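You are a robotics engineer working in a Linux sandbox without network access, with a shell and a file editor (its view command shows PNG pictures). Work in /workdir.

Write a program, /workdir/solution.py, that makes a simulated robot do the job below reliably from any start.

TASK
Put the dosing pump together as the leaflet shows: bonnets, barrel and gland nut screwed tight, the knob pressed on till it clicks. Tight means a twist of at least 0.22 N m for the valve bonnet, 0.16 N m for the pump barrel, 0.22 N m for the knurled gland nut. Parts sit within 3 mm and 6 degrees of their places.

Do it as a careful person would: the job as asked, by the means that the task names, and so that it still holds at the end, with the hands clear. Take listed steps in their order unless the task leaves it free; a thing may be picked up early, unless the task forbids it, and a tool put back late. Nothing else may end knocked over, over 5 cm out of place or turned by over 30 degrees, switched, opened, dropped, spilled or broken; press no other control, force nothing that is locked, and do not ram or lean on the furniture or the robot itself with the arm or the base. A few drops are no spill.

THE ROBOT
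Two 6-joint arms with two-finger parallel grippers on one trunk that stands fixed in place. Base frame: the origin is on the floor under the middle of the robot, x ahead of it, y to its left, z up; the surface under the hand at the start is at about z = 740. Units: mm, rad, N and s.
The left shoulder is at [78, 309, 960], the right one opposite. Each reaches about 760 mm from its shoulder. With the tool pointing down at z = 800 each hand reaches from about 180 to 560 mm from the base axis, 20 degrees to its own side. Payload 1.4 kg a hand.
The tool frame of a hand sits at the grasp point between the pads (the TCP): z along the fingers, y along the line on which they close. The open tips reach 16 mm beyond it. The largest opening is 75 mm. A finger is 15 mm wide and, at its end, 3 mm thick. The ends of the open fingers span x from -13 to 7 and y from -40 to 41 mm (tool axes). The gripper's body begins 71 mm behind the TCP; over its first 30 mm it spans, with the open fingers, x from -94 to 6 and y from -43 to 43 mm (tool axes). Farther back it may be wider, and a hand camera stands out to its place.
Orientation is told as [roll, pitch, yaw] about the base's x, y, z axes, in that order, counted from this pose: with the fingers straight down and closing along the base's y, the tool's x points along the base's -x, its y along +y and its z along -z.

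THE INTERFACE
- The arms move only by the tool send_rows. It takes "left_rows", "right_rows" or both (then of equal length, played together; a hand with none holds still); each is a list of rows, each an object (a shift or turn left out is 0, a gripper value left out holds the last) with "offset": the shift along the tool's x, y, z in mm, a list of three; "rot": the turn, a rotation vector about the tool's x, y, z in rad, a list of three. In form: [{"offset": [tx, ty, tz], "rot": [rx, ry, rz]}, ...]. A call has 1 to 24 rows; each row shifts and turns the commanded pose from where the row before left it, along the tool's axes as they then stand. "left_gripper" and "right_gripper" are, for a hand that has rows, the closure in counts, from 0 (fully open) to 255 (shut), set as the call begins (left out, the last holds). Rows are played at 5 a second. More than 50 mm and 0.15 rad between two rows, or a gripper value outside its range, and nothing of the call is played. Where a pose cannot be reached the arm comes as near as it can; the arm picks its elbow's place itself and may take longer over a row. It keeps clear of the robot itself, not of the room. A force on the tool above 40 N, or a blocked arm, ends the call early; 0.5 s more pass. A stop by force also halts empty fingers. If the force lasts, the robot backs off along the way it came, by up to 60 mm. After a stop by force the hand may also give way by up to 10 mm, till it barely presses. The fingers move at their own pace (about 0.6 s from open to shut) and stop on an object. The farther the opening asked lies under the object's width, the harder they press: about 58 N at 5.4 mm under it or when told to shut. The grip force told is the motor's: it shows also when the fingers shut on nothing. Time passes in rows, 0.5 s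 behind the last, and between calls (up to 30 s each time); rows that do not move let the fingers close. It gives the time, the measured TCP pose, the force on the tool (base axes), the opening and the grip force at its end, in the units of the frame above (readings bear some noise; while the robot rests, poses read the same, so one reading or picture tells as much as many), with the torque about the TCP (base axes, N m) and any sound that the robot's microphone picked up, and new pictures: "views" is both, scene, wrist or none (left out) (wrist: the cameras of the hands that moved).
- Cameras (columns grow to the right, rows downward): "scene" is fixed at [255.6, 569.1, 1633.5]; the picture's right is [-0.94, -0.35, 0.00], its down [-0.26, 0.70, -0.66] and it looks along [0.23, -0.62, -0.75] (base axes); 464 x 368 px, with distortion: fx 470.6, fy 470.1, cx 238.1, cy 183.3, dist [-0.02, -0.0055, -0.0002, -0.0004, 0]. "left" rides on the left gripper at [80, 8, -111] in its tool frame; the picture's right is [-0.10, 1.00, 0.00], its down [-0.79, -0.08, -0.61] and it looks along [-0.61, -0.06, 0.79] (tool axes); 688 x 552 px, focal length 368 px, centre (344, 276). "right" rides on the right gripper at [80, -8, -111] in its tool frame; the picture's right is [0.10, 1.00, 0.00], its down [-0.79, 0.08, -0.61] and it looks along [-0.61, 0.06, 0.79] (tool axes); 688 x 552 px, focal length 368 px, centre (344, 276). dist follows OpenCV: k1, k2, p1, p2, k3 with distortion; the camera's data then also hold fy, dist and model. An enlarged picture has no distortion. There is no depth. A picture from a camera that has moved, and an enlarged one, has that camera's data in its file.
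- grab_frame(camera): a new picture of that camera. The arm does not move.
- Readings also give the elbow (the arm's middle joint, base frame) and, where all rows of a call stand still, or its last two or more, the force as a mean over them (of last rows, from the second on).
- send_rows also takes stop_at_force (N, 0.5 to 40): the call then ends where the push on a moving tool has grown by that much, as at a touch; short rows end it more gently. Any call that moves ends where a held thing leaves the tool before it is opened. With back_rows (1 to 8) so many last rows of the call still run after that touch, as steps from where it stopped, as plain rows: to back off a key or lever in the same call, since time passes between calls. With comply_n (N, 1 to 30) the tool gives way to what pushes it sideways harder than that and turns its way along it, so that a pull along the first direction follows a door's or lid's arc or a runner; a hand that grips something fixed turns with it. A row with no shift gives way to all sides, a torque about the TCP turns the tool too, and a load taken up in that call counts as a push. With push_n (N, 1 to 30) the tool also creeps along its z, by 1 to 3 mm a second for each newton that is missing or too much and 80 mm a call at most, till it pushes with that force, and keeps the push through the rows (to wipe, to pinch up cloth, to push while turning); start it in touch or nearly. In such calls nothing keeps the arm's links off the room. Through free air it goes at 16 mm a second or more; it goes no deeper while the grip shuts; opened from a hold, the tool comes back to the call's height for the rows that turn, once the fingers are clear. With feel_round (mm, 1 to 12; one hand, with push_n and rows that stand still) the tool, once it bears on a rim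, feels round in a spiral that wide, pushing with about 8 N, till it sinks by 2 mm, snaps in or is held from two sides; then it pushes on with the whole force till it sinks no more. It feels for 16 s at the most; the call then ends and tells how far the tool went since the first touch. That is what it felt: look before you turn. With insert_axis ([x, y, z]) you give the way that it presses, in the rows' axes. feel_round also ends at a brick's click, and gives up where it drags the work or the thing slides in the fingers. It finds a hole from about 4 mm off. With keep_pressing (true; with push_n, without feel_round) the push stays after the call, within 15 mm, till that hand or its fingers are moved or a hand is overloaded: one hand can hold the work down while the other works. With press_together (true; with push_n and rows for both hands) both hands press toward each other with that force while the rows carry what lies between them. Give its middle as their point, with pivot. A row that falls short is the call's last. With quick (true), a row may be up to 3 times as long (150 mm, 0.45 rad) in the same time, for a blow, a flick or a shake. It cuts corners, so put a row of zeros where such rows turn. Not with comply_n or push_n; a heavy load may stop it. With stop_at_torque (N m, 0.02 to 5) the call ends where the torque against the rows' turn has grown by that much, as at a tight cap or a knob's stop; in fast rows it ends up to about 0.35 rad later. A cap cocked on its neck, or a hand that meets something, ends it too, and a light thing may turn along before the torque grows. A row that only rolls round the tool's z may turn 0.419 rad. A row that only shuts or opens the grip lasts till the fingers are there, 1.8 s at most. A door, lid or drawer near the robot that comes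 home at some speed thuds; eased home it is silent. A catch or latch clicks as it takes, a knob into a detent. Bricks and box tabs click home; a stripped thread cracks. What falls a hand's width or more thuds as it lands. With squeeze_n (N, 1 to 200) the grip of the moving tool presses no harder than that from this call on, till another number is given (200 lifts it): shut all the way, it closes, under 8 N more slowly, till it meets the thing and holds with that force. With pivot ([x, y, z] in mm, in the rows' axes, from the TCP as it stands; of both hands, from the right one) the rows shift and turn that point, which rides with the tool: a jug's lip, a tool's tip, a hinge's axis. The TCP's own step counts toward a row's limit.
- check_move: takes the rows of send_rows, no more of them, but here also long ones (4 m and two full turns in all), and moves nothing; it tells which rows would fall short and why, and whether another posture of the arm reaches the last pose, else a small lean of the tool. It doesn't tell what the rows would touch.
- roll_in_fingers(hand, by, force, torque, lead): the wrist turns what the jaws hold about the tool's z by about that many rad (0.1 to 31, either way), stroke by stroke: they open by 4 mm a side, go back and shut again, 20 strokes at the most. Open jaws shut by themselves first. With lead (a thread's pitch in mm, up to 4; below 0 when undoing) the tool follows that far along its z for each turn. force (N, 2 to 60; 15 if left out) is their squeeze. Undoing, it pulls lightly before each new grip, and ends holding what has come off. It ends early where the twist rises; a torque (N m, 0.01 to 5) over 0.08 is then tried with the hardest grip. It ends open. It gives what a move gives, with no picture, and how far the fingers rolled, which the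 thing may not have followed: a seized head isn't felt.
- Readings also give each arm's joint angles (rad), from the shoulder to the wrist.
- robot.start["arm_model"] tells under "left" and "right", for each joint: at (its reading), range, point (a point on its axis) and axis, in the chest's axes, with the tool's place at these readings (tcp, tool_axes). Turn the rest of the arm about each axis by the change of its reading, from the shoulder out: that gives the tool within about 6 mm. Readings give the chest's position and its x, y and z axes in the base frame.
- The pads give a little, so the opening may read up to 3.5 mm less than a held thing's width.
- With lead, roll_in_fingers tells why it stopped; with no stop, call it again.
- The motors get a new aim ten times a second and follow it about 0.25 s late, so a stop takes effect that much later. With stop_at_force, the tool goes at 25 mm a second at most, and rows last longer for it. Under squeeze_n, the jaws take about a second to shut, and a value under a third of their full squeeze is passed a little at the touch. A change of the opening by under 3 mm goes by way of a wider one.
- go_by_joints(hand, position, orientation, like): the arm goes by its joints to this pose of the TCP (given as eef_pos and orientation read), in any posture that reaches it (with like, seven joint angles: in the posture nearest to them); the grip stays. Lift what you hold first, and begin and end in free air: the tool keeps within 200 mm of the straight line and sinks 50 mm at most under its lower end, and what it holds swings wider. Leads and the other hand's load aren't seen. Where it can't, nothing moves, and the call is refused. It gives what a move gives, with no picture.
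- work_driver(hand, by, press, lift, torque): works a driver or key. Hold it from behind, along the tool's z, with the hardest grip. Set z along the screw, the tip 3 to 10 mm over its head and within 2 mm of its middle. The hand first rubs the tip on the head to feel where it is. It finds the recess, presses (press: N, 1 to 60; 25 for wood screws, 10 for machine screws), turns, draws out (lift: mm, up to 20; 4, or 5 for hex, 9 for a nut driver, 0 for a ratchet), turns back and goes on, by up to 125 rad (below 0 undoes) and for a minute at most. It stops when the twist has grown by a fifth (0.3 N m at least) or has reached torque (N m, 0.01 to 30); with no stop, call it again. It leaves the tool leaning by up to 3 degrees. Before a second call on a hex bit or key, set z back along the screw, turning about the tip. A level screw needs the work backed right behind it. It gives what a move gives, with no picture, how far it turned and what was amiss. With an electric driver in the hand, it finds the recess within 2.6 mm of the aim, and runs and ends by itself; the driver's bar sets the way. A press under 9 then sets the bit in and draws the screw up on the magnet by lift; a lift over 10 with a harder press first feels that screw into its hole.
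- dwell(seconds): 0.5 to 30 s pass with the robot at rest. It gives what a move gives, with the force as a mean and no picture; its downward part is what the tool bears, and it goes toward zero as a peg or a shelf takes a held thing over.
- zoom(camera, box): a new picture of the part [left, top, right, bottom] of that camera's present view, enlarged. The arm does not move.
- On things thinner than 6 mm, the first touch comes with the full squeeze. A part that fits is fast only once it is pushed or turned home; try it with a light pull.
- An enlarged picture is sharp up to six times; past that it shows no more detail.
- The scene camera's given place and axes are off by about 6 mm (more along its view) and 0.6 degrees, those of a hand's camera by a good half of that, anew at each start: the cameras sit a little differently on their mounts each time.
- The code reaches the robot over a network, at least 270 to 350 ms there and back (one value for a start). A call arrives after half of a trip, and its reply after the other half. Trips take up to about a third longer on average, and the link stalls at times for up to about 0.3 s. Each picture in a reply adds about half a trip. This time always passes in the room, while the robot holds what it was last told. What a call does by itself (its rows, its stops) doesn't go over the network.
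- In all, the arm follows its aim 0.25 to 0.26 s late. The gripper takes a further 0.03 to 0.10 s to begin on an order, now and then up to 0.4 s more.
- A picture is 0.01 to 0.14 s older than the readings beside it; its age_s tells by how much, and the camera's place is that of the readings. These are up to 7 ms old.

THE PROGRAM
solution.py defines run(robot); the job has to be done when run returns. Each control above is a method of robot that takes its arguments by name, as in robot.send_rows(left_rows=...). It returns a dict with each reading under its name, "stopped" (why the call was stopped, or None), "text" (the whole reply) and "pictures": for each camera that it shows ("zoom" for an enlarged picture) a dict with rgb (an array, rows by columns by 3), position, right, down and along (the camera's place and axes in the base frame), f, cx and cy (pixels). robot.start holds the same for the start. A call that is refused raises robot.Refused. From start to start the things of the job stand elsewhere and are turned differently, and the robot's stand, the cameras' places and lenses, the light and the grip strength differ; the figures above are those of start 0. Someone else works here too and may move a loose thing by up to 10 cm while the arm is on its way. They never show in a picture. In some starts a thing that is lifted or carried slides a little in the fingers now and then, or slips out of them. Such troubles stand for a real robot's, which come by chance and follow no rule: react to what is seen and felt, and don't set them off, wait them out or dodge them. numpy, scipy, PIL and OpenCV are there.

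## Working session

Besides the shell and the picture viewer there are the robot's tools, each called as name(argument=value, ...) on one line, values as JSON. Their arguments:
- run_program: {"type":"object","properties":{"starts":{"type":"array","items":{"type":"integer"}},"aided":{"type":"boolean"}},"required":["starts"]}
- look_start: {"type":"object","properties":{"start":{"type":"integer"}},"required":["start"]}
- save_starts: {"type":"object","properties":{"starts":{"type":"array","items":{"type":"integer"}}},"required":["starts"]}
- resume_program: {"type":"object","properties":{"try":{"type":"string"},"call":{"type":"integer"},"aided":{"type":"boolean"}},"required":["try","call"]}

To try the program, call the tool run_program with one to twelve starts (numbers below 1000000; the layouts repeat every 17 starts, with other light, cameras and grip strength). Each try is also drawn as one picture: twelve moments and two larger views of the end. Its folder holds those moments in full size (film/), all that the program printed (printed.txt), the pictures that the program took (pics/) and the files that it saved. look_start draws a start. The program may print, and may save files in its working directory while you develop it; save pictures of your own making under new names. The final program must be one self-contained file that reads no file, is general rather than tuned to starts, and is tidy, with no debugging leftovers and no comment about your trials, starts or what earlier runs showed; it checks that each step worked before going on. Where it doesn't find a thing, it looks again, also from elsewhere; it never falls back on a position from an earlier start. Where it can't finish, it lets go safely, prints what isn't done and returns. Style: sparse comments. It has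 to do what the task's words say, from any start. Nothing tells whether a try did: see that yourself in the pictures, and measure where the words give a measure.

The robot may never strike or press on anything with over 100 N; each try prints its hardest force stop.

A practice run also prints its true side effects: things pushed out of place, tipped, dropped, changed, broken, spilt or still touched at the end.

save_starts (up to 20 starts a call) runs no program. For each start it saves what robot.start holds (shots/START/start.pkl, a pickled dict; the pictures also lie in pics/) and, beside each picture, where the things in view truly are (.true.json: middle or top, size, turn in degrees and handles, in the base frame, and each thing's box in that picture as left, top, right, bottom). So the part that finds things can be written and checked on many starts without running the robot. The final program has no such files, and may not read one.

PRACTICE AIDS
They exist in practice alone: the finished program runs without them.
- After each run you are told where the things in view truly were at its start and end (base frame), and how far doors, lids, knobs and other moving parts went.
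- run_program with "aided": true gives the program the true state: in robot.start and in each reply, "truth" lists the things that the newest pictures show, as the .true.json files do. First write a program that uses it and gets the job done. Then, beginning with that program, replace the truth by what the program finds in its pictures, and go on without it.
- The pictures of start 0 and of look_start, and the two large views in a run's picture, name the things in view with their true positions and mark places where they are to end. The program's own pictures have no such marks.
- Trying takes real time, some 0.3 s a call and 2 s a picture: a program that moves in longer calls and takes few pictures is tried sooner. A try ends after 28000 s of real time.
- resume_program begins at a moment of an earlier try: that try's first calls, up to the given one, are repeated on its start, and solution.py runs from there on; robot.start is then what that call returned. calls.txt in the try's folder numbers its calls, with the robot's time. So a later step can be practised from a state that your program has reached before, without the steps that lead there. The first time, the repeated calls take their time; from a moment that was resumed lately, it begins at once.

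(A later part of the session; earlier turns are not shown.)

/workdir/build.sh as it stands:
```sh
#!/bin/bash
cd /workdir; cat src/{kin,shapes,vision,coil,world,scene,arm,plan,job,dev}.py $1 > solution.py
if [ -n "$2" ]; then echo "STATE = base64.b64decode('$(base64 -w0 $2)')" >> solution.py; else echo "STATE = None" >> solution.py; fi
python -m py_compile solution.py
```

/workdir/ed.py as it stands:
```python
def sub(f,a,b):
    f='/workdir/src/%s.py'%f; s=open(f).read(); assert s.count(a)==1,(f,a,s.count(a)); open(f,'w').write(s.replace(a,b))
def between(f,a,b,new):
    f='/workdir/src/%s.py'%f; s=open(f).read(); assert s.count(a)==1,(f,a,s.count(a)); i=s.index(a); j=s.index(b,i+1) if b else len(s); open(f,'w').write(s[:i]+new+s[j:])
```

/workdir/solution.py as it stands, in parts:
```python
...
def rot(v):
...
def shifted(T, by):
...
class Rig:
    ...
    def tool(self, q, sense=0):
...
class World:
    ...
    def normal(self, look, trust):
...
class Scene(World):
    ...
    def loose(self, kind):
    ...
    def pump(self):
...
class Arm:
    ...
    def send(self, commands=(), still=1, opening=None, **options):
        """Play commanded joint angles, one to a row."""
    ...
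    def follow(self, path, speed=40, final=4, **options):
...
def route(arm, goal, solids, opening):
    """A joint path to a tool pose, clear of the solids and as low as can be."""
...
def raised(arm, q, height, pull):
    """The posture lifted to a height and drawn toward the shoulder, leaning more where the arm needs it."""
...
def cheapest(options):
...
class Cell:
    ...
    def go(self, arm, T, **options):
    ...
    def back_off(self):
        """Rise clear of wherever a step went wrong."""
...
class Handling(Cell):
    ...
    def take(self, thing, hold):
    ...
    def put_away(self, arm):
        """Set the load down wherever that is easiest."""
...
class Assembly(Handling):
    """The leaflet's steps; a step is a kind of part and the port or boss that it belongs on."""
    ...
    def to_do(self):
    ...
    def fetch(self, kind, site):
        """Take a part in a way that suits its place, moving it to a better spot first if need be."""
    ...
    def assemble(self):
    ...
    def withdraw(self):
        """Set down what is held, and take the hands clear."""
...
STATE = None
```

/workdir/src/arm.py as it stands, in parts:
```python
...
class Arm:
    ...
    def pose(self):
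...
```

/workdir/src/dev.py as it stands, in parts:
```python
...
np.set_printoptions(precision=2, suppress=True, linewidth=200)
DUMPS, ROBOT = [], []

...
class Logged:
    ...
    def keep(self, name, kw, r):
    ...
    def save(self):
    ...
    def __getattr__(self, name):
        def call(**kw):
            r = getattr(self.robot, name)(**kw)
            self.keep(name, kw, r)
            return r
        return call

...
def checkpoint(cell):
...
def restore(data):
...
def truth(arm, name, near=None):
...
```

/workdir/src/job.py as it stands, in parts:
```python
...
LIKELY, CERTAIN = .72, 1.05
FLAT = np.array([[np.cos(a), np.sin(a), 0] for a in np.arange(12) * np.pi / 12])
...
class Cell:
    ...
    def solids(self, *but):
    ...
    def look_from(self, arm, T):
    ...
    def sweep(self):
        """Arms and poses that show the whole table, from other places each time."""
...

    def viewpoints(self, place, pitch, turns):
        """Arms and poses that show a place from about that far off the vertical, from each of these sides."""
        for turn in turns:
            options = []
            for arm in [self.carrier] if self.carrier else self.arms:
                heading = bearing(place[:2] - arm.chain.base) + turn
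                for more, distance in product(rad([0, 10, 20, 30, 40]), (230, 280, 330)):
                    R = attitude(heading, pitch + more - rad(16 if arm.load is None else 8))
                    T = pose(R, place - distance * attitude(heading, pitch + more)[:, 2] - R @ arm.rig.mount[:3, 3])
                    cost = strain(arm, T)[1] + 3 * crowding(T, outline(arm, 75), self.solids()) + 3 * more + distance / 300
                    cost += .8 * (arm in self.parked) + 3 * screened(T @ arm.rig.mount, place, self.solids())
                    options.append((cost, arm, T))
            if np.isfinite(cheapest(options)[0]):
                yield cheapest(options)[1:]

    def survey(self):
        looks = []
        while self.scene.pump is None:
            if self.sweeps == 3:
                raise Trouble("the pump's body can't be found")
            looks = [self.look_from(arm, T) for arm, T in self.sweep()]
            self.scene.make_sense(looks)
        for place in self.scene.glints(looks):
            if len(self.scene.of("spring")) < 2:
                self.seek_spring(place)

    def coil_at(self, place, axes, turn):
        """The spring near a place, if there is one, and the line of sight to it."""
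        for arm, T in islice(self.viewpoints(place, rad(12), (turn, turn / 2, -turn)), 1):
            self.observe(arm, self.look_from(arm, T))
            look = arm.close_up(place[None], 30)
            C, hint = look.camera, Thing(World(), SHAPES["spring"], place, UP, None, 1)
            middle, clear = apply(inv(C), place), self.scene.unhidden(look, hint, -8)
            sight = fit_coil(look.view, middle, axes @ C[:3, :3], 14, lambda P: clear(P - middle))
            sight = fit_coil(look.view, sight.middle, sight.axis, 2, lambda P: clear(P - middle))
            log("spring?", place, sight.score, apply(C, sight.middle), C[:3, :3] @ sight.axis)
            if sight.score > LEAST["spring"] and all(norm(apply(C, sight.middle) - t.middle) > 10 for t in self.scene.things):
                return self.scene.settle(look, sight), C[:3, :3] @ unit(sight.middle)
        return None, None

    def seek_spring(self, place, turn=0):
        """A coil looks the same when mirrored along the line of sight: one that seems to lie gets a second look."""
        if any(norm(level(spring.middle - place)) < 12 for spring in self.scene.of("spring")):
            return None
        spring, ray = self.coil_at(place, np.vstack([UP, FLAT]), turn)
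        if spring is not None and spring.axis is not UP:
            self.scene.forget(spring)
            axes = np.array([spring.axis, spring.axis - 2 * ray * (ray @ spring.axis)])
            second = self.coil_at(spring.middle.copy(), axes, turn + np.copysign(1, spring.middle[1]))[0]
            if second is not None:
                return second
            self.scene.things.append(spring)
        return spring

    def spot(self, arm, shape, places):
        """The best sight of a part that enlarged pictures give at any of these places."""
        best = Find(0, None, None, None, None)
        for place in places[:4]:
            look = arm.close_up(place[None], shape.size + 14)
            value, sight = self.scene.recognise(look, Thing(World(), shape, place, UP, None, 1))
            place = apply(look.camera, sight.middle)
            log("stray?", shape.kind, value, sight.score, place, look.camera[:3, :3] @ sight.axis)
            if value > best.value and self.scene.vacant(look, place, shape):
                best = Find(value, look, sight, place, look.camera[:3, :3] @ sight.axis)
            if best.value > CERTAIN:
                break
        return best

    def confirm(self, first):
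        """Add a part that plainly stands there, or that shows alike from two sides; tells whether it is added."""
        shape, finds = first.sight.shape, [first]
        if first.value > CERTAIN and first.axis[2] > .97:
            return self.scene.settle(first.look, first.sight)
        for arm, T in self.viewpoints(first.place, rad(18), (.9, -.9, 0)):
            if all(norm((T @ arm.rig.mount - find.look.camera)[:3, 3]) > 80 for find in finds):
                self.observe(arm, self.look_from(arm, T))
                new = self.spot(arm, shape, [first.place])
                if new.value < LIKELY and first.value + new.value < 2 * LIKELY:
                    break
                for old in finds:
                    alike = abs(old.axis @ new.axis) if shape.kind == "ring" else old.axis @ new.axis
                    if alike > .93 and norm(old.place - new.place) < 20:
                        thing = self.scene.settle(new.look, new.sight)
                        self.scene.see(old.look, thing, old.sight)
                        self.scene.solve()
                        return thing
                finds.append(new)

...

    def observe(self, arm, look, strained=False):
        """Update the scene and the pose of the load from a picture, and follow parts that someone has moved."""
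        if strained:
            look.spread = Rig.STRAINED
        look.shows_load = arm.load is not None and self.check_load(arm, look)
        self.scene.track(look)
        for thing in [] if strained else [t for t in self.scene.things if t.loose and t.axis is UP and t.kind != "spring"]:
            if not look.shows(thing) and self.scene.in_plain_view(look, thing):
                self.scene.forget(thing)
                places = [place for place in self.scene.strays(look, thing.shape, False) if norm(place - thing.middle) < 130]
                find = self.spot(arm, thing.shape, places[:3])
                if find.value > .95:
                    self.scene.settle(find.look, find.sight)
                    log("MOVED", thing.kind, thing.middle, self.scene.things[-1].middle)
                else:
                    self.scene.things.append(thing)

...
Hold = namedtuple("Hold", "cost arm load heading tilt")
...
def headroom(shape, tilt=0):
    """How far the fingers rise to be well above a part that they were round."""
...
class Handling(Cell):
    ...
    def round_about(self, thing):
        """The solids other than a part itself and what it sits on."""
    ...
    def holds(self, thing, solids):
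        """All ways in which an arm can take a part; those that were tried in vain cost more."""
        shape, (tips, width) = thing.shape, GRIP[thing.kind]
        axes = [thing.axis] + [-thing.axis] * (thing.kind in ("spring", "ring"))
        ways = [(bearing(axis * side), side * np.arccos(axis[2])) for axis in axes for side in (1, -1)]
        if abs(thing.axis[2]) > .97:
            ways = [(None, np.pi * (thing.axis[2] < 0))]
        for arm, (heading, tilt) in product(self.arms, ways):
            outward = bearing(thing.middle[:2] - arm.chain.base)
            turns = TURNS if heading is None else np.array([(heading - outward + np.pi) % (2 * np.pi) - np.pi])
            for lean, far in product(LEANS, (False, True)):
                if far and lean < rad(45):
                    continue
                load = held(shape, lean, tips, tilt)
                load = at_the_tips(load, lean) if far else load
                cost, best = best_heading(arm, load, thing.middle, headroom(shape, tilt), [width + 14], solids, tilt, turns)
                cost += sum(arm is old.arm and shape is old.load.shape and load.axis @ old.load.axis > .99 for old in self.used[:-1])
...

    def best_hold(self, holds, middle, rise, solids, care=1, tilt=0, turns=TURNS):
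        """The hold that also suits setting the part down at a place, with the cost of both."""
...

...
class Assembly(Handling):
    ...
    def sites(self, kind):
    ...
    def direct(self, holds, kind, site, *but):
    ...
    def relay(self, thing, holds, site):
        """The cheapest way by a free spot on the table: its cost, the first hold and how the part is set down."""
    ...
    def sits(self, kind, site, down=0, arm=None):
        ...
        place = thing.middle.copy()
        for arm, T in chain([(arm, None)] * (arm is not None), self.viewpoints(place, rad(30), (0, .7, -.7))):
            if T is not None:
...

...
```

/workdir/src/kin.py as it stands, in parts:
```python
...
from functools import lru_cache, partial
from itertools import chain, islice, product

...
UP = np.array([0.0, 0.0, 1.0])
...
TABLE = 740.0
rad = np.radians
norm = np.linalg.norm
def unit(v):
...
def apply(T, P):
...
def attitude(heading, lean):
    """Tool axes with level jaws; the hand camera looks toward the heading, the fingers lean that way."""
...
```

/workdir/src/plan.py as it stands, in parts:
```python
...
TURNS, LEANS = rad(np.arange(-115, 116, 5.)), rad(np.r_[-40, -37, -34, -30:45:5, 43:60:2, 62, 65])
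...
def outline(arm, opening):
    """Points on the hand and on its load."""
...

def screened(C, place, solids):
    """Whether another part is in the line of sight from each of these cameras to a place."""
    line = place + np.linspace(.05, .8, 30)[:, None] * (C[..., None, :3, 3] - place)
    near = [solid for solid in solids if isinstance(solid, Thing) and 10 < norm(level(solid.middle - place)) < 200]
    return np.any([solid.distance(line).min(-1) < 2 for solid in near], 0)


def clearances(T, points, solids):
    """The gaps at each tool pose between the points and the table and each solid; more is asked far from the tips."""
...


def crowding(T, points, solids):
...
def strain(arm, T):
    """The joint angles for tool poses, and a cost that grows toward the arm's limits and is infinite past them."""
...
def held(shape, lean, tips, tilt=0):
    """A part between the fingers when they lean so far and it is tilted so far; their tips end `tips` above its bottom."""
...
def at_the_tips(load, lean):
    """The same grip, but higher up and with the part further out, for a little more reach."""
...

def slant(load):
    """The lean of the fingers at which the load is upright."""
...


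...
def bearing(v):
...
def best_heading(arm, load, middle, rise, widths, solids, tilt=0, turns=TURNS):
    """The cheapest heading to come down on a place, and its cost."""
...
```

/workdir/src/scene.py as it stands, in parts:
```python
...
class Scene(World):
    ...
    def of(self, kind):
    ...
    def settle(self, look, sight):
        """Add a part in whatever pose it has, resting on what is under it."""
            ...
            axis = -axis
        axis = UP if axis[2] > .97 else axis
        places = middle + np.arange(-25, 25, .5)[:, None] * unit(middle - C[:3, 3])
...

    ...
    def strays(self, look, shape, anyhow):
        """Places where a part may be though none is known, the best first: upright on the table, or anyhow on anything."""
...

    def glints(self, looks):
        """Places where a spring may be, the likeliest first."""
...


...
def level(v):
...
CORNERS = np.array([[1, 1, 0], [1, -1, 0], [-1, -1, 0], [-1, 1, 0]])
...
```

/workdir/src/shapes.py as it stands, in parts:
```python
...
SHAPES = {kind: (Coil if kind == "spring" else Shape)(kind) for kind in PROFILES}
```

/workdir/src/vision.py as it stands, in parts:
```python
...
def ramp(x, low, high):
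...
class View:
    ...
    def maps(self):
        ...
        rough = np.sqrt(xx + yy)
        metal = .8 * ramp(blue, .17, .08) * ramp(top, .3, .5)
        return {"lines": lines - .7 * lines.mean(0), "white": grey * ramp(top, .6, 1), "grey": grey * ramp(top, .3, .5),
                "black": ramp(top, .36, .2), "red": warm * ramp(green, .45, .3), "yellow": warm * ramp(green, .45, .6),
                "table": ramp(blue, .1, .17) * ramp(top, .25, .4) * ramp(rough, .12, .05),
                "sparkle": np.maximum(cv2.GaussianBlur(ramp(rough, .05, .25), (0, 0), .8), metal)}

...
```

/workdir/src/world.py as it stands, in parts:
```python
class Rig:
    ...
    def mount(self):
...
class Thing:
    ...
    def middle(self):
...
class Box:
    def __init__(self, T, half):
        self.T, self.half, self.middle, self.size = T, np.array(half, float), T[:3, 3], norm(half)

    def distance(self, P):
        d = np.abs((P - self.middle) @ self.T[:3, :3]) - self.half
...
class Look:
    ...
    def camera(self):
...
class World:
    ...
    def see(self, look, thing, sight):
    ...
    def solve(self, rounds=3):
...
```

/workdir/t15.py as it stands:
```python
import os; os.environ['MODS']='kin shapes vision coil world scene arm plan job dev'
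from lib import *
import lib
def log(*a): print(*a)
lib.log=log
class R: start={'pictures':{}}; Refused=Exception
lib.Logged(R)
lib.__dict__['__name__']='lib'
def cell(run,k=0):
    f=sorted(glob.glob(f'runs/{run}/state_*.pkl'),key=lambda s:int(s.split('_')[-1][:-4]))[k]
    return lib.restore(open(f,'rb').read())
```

```bash
cd /workdir && export OMP_NUM_THREADS=1 && cat > e6.py <<'EOF'
from ed import *
sub("vision", '''        metal = .8 * ramp(blue, .17, .08) * ramp(top, .3, .5)
''', '''        metal = .8 * ramp(blue, .17, .08) * ramp(top, .3, .5)
        xx, xy, yy = (cv2.GaussianBlur(square, (0, 0), 2) for square in (xx, xy, yy))
        tangled = ramp(np.sqrt(np.maximum((xx + yy) / 2 - np.hypot((xx - yy) / 2, xy), 0)), .02, .08)
''')
sub("vision", '''"sparkle": np.maximum(cv2.GaussianBlur(ramp(rough, .05, .25), (0, 0), .8), metal)}''', '''"sparkle": .55 * np.maximum(cv2.GaussianBlur(ramp(rough, .05, .25), (0, 0), .8), metal) + .45 * tangled}''')
between("plan", "def screened(", "def clearances(", '''def screened(C, place, solids):
    """How far something is in the line of sight from each of these cameras to a place, from 0 to 1."""
    line = place + np.linspace(.05, .8, 30)[:, None] * (C[..., None, :3, 3] - place)
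    near = [solid for solid in solids if isinstance(solid, Box) or 10 < norm(level(solid.middle - place)) < 200]
    return np.max([ramp(solid.distance(line).min(-1), 5, -1) for solid in near], 0, initial=0)


''')
sub("plan", '''def slant(load):''', '''def at_the_edge(load):
    """The same grip, but higher up and with the part near the fingers' straight edge, for a part that stands at a wall."""
    return load._replace(middle=load.middle + [2.5, 0, 3])


def slant(load):''')
sub("world", '''T[:3, 3], norm(half)
''', '''T[:3, 3], norm(half)
        self.top = self.middle[2] + half[2]
''')
between("job", "    def viewpoints(self, place, pitch, turns):", "    def survey(self):", '''    def viewpoints(self, place, pitch, count, *used):
        """Arms and poses that show a place from about that far off the vertical, each along a new line of sight."""
        turn, more, distance = np.array(list(product(np.arange(-3, 4) * .4, rad([0, 10, 20, 30, 40]), (230, 280, 330)))).T
        options, used = [], list(used)
        for arm in [self.carrier] if self.carrier else self.arms:
            heading = bearing(place[:2] - arm.chain.base) + turn
            R, rays = attitude(heading, pitch + more - rad(16 if arm.load is None else 8)), attitude(heading, pitch + more)[..., 2]
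            T = pose(R, place - distance[:, None] * rays - R @ arm.rig.mount[:3, 3])
            cost = strain(arm, T)[1] + 3 * crowding(T, outline(arm, 75), self.solids()) + 3 * more + distance / 300
            cost += .5 * np.abs(turn) + .8 * (arm in self.parked) + 5 * screened(T @ arm.rig.mount, place, self.solids())
            options += zip(cost, rays, [arm] * len(T), T)
        for cost, ray, arm, T in sorted(options, key=lambda option: option[0]):
            if count and np.isfinite(cost) and all(ray @ other < .93 for other in used):
                count, used = count - 1, used + [ray]
                yield arm, T

''')
sub("job", '''    def coil_at(self, place, axes, turn):''', '''    def coil_at(self, place, axes, *used):''')
sub("job", '''islice(self.viewpoints(place, rad(12), (turn, turn / 2, -turn)), 1):''', '''self.viewpoints(place, rad(12), 1, *used):''')
sub("job", '''    def seek_spring(self, place, turn=0):''', '''    def seek_spring(self, place):''')
sub("job", '''np.vstack([UP, FLAT]), turn)''', '''np.vstack([UP, FLAT]))''')
sub("job", '''axes, turn + np.copysign(1, spring.middle[1]))[0]''', '''axes, ray)[0]''')
between("job", "        for arm, T in self.viewpoints(first.place, rad(18), (.9, -.9, 0)):", "    def observe(self", '''        for arm, T in self.viewpoints(first.place, rad(18), 3, unit(first.place - first.look.camera[:3, 3])):
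            self.observe(arm, self.look_from(arm, T))
            new = self.spot(arm, shape, [first.place])
            if new.value < LIKELY and first.value + new.value < 2 * LIKELY:
                break
            for old in finds:
                alike = abs(old.axis @ new.axis) if shape.kind == "ring" else old.axis @ new.axis
                if alike > .93 and norm(old.place - new.place) < 20:
                    thing = self.scene.settle(new.look, new.sight)
                    self.scene.see(old.look, thing, old.sight)
                    self.scene.solve()
                    return thing
            finds.append(new)

    def search(self, kind, near=None):
        """Look for a loose part round a place, behind the pump and all over the table; tells whether it is found."""
        log("SEARCH", kind, near)
        round_it = () if near is None else self.viewpoints(np.r_[near[:2], TABLE + 10], rad(10), 3)
        behind = (view for place in self.scene.nooks() for view in self.viewpoints(place, rad(10), 1))
        refuted = []

        def fresh(places):
            return [place for place in places if all(norm(place - other) > 12 for other in refuted)]

        for arm, T in chain(round_it, behind, self.sweep()):
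            look = self.look_from(arm, T)
            self.observe(arm, look)
            if kind == "spring":
                places = fresh(self.scene.glints([look])[:3])
                if any(self.seek_spring(place) for place in places):
                    return True
                refuted += places
                continue
            best = self.spot(arm, SHAPES[kind], fresh(self.scene.strays(look, SHAPES[kind], False))[:2])
            if best.value < CERTAIN:
                fallen = self.spot(arm, SHAPES[kind], fresh(self.scene.strays(look, SHAPES[kind], True))[:4])
                best = max(best, fallen, key=lambda find: find.value)
            if best.value > LIKELY:
                if self.confirm(best):
                    log("FOUND", kind, self.scene.things[-1].middle, self.scene.things[-1].axis, truth(arm, kind, best.place))
                    return True
                refuted.append(best.place)
        return False

''')
sub("job", "for place in places[:4]:", "for place in places:")
sub("job", "self.viewpoints(place, rad(30), (0, .7, -.7))", "self.viewpoints(place, rad(30), 3)")
sub("kin", "from itertools import chain, islice, product", "from itertools import chain, product")
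sub("scene", '''    def glints(self, looks):''', '''    def nooks(self):
        """Places that the pump's body and the tray hide from the robot."""
        rims = apply(self.pump, CORNERS * [50, 40, 0] + 16 * UP), apply(self.tray, CORNERS * [50, 62, 0] + 12 * UP)
        return [place for rim in rims for place in rim if place[0] > rim[:, 0].mean()]

    def glints(self, looks):''')
sub("scene", "axis = UP if axis[2] > .97 else axis", '''axis = UP if axis[2] > (.93 if shape.kind == "spring" else .97) else axis''')
between("job", "            for lean, far in product(LEANS, (False, True)):", "    def best_hold", '''            for lean in LEANS:
                load = held(shape, lean, tips, tilt)
                grips = [(0, load, solids)] + [(3, at_the_edge(load), brushed)] * walled
                for extra, load, around in grips + [(2, at_the_tips(load, lean), solids)] * int(lean >= rad(45)):
                    cost, best = best_heading(arm, load, thing.middle, headroom(shape, tilt), [width + 14], around, tilt, turns)
                    cost += sum(arm is old.arm and shape is old.load.shape and load.axis @ old.load.axis > .99 for old in self.used[:-1])
                    if np.isfinite(cost):
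                        yield Hold(cost + extra + .3 * (arm in self.parked) + .5 * abs(lean - rad(15)), arm, load, best, tilt)

''')
sub("job", '''        for arm, (heading, tilt) in product(self.arms, ways):
''', '''        walls = [box for box in self.scene.boxes if box.top > thing.top and box.distance(thing.middle) < shape.radius + 8]
        brushed = [Box(solid.T, solid.half - [3, 3, 0]) if solid in walls else solid for solid in solids]
        for arm, (heading, tilt) in product(self.arms, ways):
''')
sub("job", "* walled\n", "* bool(walls)\n")
sub("dev", '''            self.keep(name, kw, r)
            return r''', '''            self.keep(name, kw, r)
            assert r.get("t", 0) < LIMIT, "time cap"
            return r''')
sub("dev", "DUMPS, ROBOT = [], []", "DUMPS, ROBOT, LIMIT = [], [], 3400")
EOF
python e6.py && cat > t16.py <<'EOF'
from t15 import *
c=cell('030_start33',1); sc=c.scene
for b in sc.boxes: b.top=b.middle[2]+b.half[2]
P=sc.pump; s=[t for t in sc.of('spring') if t.middle[1]<200][0]; s.axis=UP
for off in (37.2,39.5,42):
    sc.x[s.slot]=apply(P,[54.7,off,16])
    t0=time.time(); H=sorted(c.holds(s,c.round_about(s)),key=lambda h:h.cost)
    print(off,[(round(h.cost,1),h.arm.hand,round(np.degrees(slant(h.load))),round(np.degrees(h.heading)),h.load.middle) for h in H[:5]],time.time()-t0)
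    for site in c.sites('spring'): print(c.direct(H,'spring',site,s)[0], c.relay(s,H,site)[0])
t0=time.time()
for p in [s.middle]+sc.nooks()+[np.array([350,-100,750.])]:
    print(p,[(a.hand,(T@a.rig.mount)[:3,3].round()) for a,T in c.viewpoints(p,rad(12),3)])
print(time.time()-t0)
EOF
python t16.py
```

```text
37.2 [(np.float64(8.1), 'left', 10, 1, array([ 3.01,  0.  , 14.87])), (np.float64(10.6), 'left', 15, 1, array([ 3.35,  0.  , 15.18]))] 8.870509624481201
9.283641459990763 9.104956794925778
8.146554987642963 9.055441181390691
39.5 [(np.float64(6.6), 'left', 15, 2, array([ 3.35,  0.  , 15.18])), (np.float64(7.3), 'left', 10, 2, array([ 3.01,  0.  , 14.87])), (np.float64(8.3), 'left', 20, 2, array([ 3.74,  0.  , 15.4 ]))] 9.214357852935791
6.733622759644907 7.575567395730413
6.617160641748215 7.526051782195326
42 [(np.float64(6.1), 'left', 15, 2, array([ 3.35,  0.  , 15.18])), (np.float64(6.5), 'left', 20, 2, array([ 3.74,  0.  , 15.4 ])), (np.float64(7.0), 'left', 10, 2, array([ 3.01,  0.  , 14.87])), (np.float64(10.1), 'left', 25, 2, array([ 4.14,  0.  , 15.52]))] 9.063045501708984
6.169169611788822 7.011114247874328
6.05270749389213 6.961598634339241
[519.3   53.05 756.  ] [('left', array([486., 170., 951.])), ('left', array([541., 233., 898.])), ('right', array([ 494., -166.,  928.]))]
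[517.21  57.71 756.  ] [('left', array([483., 175., 951.])), ('left', array([538., 238., 898.])), ('right', array([ 494., -162.,  928.]))]
[515.35 157.69 756.  ] [('left', array([509., 244., 969.])), ('left', array([462.,  90., 969.])), ('left', array([503., 339., 898.]))]
[553.43 329.14 752.  ] [('left', array([432., 322., 947.])), ('left', array([463., 411., 947.])), ('left', array([474., 237., 947.]))]
[551.47 429.12 752.  ] [('left', array([434., 398., 947.])), ('left', array([447., 492., 947.])), ('left', array([492., 323., 947.]))]
[ 350. -100.  750.] [('right', array([ 311., -127.,  975.])), ('left', array([278.,  -1., 945.])), ('left', array([371.,  20., 945.]))]
1.1093370914459229
```

```bash
cd /workdir && grep -n "def to_do" -A 26 src/job.py
```

```text
498:    def to_do(self):
499-        return [(kind, site) for kind in PLACES for site in self.sites(kind) if (kind, site) not in self.done]
500-
501-    def stack(self, site):
502-        return [site] + [thing for (_, under), thing in self.fitted.items() if under is site]
503-
504-    def goal(self, kind, site, height=0):
505-        """Where a part's middle is, so far above its rest; the bush and the nut start on the rod, which may lean."""
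506-        bottom, under = PLACES[kind]
507-        base = self.fitted.get((under, site), site).middle
508-        if kind in OVER_THE_ROD:
509-            base = base + ramp(height, *OVER_THE_ROD[kind]) * (self.fitted.get(("piston", site), site).middle - base)
510-        return np.r_[base[:2], bottom + TRAVEL.get(kind, 0) + SHAPES[kind].height / 2 + height]
511-
512-    def rise(self, kind, site):
513-        return max(thing.top for thing in self.stack(site)) + HOVER + SHAPES[kind].height / 2 - self.goal(kind, site)[2]
514-
515-    def direct(self, holds, kind, site, *but):
516-        return self.best_hold(holds, self.goal(kind, site), self.rise(kind, site), self.solids(*but, *self.stack(site)), 6)
517-
518-    def relay(self, thing, holds, site):
519-        """The cheapest way by a free spot on the table: its cost, the first hold and how the part is set down."""
520-        solids, best = self.solids(thing), (np.inf,)
521-        for cost, hold, middle, tilt, turns in self.settings(holds, solids, thing.axis is UP) if holds else []:
522-            if cost + 1 < best[0]:
523-                turned = rot((bearing(middle[:2] - hold.arm.chain.base) + turns[0]) * UP)
524-                axis = UP if abs(tilt) < .6 else turned @ [np.sin(tilt), 0, np.cos(tilt)]
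```

```bash
cd /workdir && cat > ex18.py <<'EOF'
def drop(c, thing, rng):
    hold = cheapest(c.holds(thing, c.round_about(thing)))
    if np.isinf(hold[0]):
        return None
    p, arm = thing.middle.copy(), hold.arm
    c.take(thing, hold)
    place = np.r_[(p + rng.uniform(.1, .5) * (c.scene.pump[:3, 3] - p))[:2], arm.pose[2, 3] + rng.uniform(15, 70)]
    T = arm.rig.tool(raised(arm, arm.q, place[2], 0))
    c.go(arm, T, still=0)
    T = shifted(T, level(place - T[:3, 3]) * min(1, 60 / norm(level(place - T[:3, 3]))))
    T[:3, :3] = rot(rng.normal(0, .15, 3)) @ T[:3, :3]
    path = route(arm, T, c.solids(), round(arm.width))
    arm.load = None
    arm.follow(path, 20, 10, opening=75, still=4)
    return arm.pose[:3, 3]


def scatter(c, rng):
    c.survey()
    for kind in rng.permutation(["spring", "seat", "poppet", "ring", "bush", "knob", "piston", "nut", "bonnet", "barrel"]):
        kind = str(kind)
        if not c.scene.loose(kind):
            continue
        thing, *others = sorted(c.scene.loose(kind), key=lambda t: t.middle[0])
        try:
            c.back_off()
            place = drop(c, thing, rng)
        except Trouble as t:
            log("TROUBLE before", t); continue
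        if place is None:
            continue
        log("DROPPED", kind, place)
        for t in others:
            t.loose = False
        c.missing, c.used = [(kind, place)], []
        for attempt in range(3):
            try:
                c.back_off()
                if c.carrier:
                    c.put_away(c.carrier)
                if c.missing and not c.search(*c.missing.pop()):
                    log("RESULT", kind, "not found"); break
                checkpoint(c)
                c.fetch(kind, c.sites(kind)[0])
                c.put_away(c.carrier)
                log("RESULT", kind, "ok", attempt, truth(c.arms[0], kind), truth(c.arms[1], kind)); break
            except Trouble as t:
                log("TROUBLE", t)
                if isinstance(t, Lost):
                    c.missing.append((t.kind, t.place))
        else:
            log("RESULT", kind, "failed")
            for arm in c.arms:
                if arm.load is not None:
                    arm.load = None; arm.send(still=4, opening=75)
        for t in others:
            t.loose = True


def run(robot):
    full = any("piston" in t["name"] and norm(np.array(t["centre"][:2]) - [690, -287]) < 25 for t in robot.start["truth"])
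    robot = Logged(robot); t0 = time.time()
    try:
        c = restore(STATE) if STATE else Assembly(robot)
        try:
            c.assemble() if full else scatter(c, np.random.default_rng(int(robot.start["left_eef_pos"][0] * 10)))
        except Trouble as trouble:
            log("GIVE UP", trouble)
        c.withdraw()
        print("left:", [k for k, _ in c.to_do()])
    except Exception:
        log(traceback.format_exc())
        print(traceback.format_exc()[-100:])
    finally:
        log("CPU", time.process_time(), time.time() - t0, __import__("resource").getrusage(0).ru_maxrss // 1000)
        robot.save()
EOF
sed -i 's/LIMIT = \[\], \[\], 3400/LIMIT = [], [], 2700/' src/dev.py; ./build.sh ex18.py; python -m pyflakes solution.py 2>/dev/null | head; python - <<'EOF'
import pickle
L=pickle.load(open('/workdir/runs/030_start33/log.pkl','rb'))
print([(t['name'],t['centre']) for t in L[0][2]['truth'] if 'pist' in t['name']])
EOF
```

```text
[('piston', [690.0, -287.0, 792.0])]
```

run_program(starts=[50,35,37,39], aided=true)

```text
start 50: the program ran to its end; ended at 2317 s after 644 calls; force stops 0; side effects: none; picture: runs/031_start50/film.png
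truly, at the start (base frame, mm): valve seat middle [382.0, 245.0, 748.0], turned -140.0 degrees; poppet middle [622.0, 174.0, 755.0], turned 133.0 degrees; valve spring middle [525.0, 45.0, 756.0], turned 117.0 degrees; valve seat middle [353.0, 167.0, 748.0], turned 25.0 degrees; poppet middle [570.0, 190.0, 755.0], turned -46.0 degrees; valve spring middle [473.0, 499.0, 748.0], turned -117.0 degrees; seal ring middle [370.0, 108.0, 744.0], turned -8.0 degrees; piston middle [690.0, -287.0, 792.0], turned 148.0 degrees; guide bush middle [577.0, 110.0, 748.0], turned 150.0 degrees; valve bonnet middle [687.0, 339.0, 775.0], turned -132.0 degrees; valve bonnet middle [628.0, 239.0, 775.0], turned -22.0 degrees; pump barrel middle [494.0, -246.0, 780.0], turned -54.0 degrees; knurled gland nut middle [331.0, 30.0, 752.0], turned 2.0 degrees; rod knob middle [590.0, -137.0, 751.0], turned 118.0 degrees
truly, at the end (base frame, mm): piston middle [485.0, 100.0, 854.0], turned -146.0 degrees; guide bush middle [485.0, 100.0, 863.0], turned -165.0 degrees; valve bonnet middle [485.0, 178.0, 818.0], turned -160.0 degrees; valve bonnet middle [485.0, 22.0, 818.0], turned -58.0 degrees; pump barrel middle [485.0, 100.0, 823.0], turned -18.0 degrees; knurled gland nut middle [485.0, 100.0, 863.0], turned 12.0 degrees; rod knob middle [485.0, 100.0, 907.0], turned 174.0 degrees
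left: []

start 35: the program ran to its end; ended at 1313 s after 376 calls; force stops 0; side effects: none; picture: runs/031_start35/film.png
truly, at the start (base frame, mm): valve seat middle [393.0, 61.0, 748.0], turned 171.0 degrees; poppet middle [348.0, 277.0, 755.0], turned -135.0 degrees; valve spring middle [445.0, 248.0, 751.0], turned 83.0 degrees; valve seat middle [301.0, 141.0, 748.0], turned 39.0 degrees; poppet middle [660.0, 126.0, 755.0], turned 126.0 degrees; valve spring middle [376.0, 386.0, 748.0], turned -106.0 degrees; seal ring middle [356.0, -25.0, 744.0], turned -138.0 degrees; piston middle [574.0, -50.0, 792.0], turned 69.0 degrees; guide bush middle [656.0, -216.0, 748.0], turned -131.0 degrees; valve bonnet middle [594.0, 86.0, 775.0], turned 88.0 degrees; valve bonnet middle [361.0, 126.0, 775.0], turned 77.0 degrees; pump barrel middle [451.0, -309.0, 780.0], turned 179.0 degrees; knurled gland nut middle [525.0, -247.0, 752.0], turned -3.0 degrees; rod knob middle [312.0, -178.0, 751.0], turned 23.0 degrees
truly, at the end (base frame, mm): valve seat middle [404.0, 63.0, 748.0], turned 173.0 degrees; poppet middle [374.0, 230.0, 755.0], turned -143.0 degrees; valve spring middle [445.0, 248.0, 751.0], turned 83.0 degrees; valve seat middle [301.0, -43.0, 748.0], turned 45.0 degrees; poppet middle [660.0, 126.0, 755.0], turned 126.0 degrees; valve spring middle [375.0, 138.0, 748.0], turned -148.0 degrees; seal ring middle [363.0, -100.0, 744.0], turned -143.0 degrees; piston middle [312.0, 44.0, 792.0], turned 73.0 degrees; guide bush middle [643.0, -151.0, 748.0], turned -120.0 degrees; valve bonnet middle [594.0, 86.0, 775.0], turned 88.0 degrees; valve bonnet middle [376.0, -10.0, 775.0], turned 138.0 degrees; pump barrel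 middle [318.0, -340.0, 780.0], turned -145.0 degrees; knurled gland nut middle [409.0, -191.0, 752.0], turned -7.0 degrees; rod knob middle [305.0, -175.0, 751.0], turned 23.0 degrees
left: ['seat', 'seat', 'poppet', 'poppet', 'spring', 'spring', 'bonnet', 'bonnet', 'ring', 'barrel', 'piston', 'bush', 'nut', 'knob']

start 37: the program ran to its end; ended at 1551 s after 391 calls; force stops 0; side effects: pump bonnet0 on the floor; pump barrel on the floor; picture: runs/031_start37/film.png
truly, at the start (base frame, mm): valve seat middle [467.0, 116.0, 748.0], turned 145.0 degrees; poppet middle [446.0, -117.0, 755.0], turned 103.0 degrees; valve spring middle [293.0, 105.0, 748.0], turned -136.0 degrees; valve seat middle [514.0, 222.0, 748.0], turned 41.0 degrees; poppet middle [325.0, 29.0, 755.0], turned -141.0 degrees; valve spring middle [309.0, 75.0, 747.0], turned 114.0 degrees; seal ring middle [532.0, 157.0, 744.0], turned -14.0 degrees; piston middle [712.0, -46.0, 792.0], turned -100.0 degrees; guide bush middle [681.0, 31.0, 748.0], turned -51.0 degrees; valve bonnet middle [367.0, -148.0, 775.0], turned 60.0 degrees; valve bonnet middle [587.0, 34.0, 775.0], turned 108.0 degrees; pump barrel middle [567.0, -203.0, 780.0], turned -94.0 degrees; knurled gland nut middle [667.0, -291.0, 752.0], turned -151.0 degrees; rod knob middle [310.0, -28.0, 751.0], turned 19.0 degrees; leaflet middle [701.0, 251.0, 873.0], turned -49.0 degrees
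truly, at the end (base frame, mm): valve seat middle [371.0, -149.0, 748.0], turned -150.0 degrees; poppet middle [446.0, -117.0, 755.0], turned 103.0 degrees; valve spring middle [328.0, 31.0, 748.0], turned -145.0 degrees; valve seat middle [514.0, 222.0, 748.0], turned 41.0 degrees; poppet middle [328.0, -90.0, 755.0], turned -152.0 degrees; valve spring middle [309.0, 75.0, 747.0], turned 114.0 degrees; seal ring middle [328.0, -30.0, 744.0], turned -47.0 degrees; piston middle [793.0, -50.0, 752.0], turned -88.0 degrees; guide bush middle [387.0, -60.0, 748.0], turned -84.0 degrees; valve bonnet middle [662.0, -509.0, 35.0], turned 160.0 degrees; valve bonnet middle [587.0, 34.0, 775.0], turned 108.0 degrees; knurled gland nut middle [445.0, -223.0, 752.0], turned -142.0 degrees; rod knob middle [434.0, 255.0, 751.0], turned 66.0 degrees
left: ['seat', 'seat', 'poppet', 'poppet', 'spring', 'spring', 'bonnet', 'bonnet', 'ring', 'barrel', 'piston', 'bush', 'nut', 'knob']

start 39: the program ran to its end; ended at 1693 s after 434 calls; force stops 0; side effects: none; picture: runs/031_start39/film.png
truly, at the start (base frame, mm): valve seat middle [388.0, 175.0, 748.0], turned -176.0 degrees; poppet middle [642.0, 262.0, 755.0], turned 171.0 degrees; valve spring middle [501.0, 495.0, 748.0], turned 136.0 degrees; valve seat middle [353.0, 256.0, 748.0], turned -85.0 degrees; poppet middle [409.0, 104.0, 755.0], turned 44.0 degrees; valve spring middle [619.0, 216.0, 748.0], turned -110.0 degrees; seal ring middle [609.0, 94.0, 744.0], turned -166.0 degrees; piston middle [658.0, -99.0, 792.0], turned -110.0 degrees; guide bush middle [341.0, -132.0, 748.0], turned -4.0 degrees; valve bonnet middle [395.0, 389.0, 775.0], turned -81.0 degrees; valve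 bonnet middle [400.0, 496.0, 775.0], turned -45.0 degrees; pump barrel middle [607.0, -296.0, 780.0], turned -71.0 degrees; knurled gland nut middle [506.0, -109.0, 752.0], turned -96.0 degrees; rod knob middle [360.0, -61.0, 751.0], turned -131.0 degrees
truly, at the end (base frame, mm): valve seat middle [388.0, 175.0, 748.0], turned -176.0 degrees; poppet middle [642.0, 262.0, 755.0], turned 171.0 degrees; valve spring middle [387.0, 36.0, 748.0], turned 7.0 degrees; valve seat middle [306.0, 332.0, 748.0], turned -46.0 degrees; poppet middle [432.0, -99.0, 749.0], turned 43.0 degrees; valve spring middle [619.0, 216.0, 748.0], turned -110.0 degrees; seal ring middle [314.0, 48.0, 744.0], turned -155.0 degrees; piston middle [387.0, 96.0, 792.0], turned -78.0 degrees; guide bush middle [293.0, -161.0, 748.0], turned -9.0 degrees; valve bonnet middle [288.0, 355.0, 757.0], turned -45.0 degrees; valve bonnet middle [400.0, 496.0, 775.0], turned -45.0 degrees; pump barrel middle [392.0, -174.0, 780.0], turned -112.0 degrees; knurled gland nut middle [309.0, 138.0, 752.0], turned -75.0 degrees; rod knob middle [315.0, -40.0, 751.0], turned -132.0 degrees
left: ['seat', 'seat', 'poppet', 'poppet', 'spring', 'spring', 'bonnet', 'bonnet', 'ring', 'barrel', 'piston', 'bush', 'nut', 'knob']
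```

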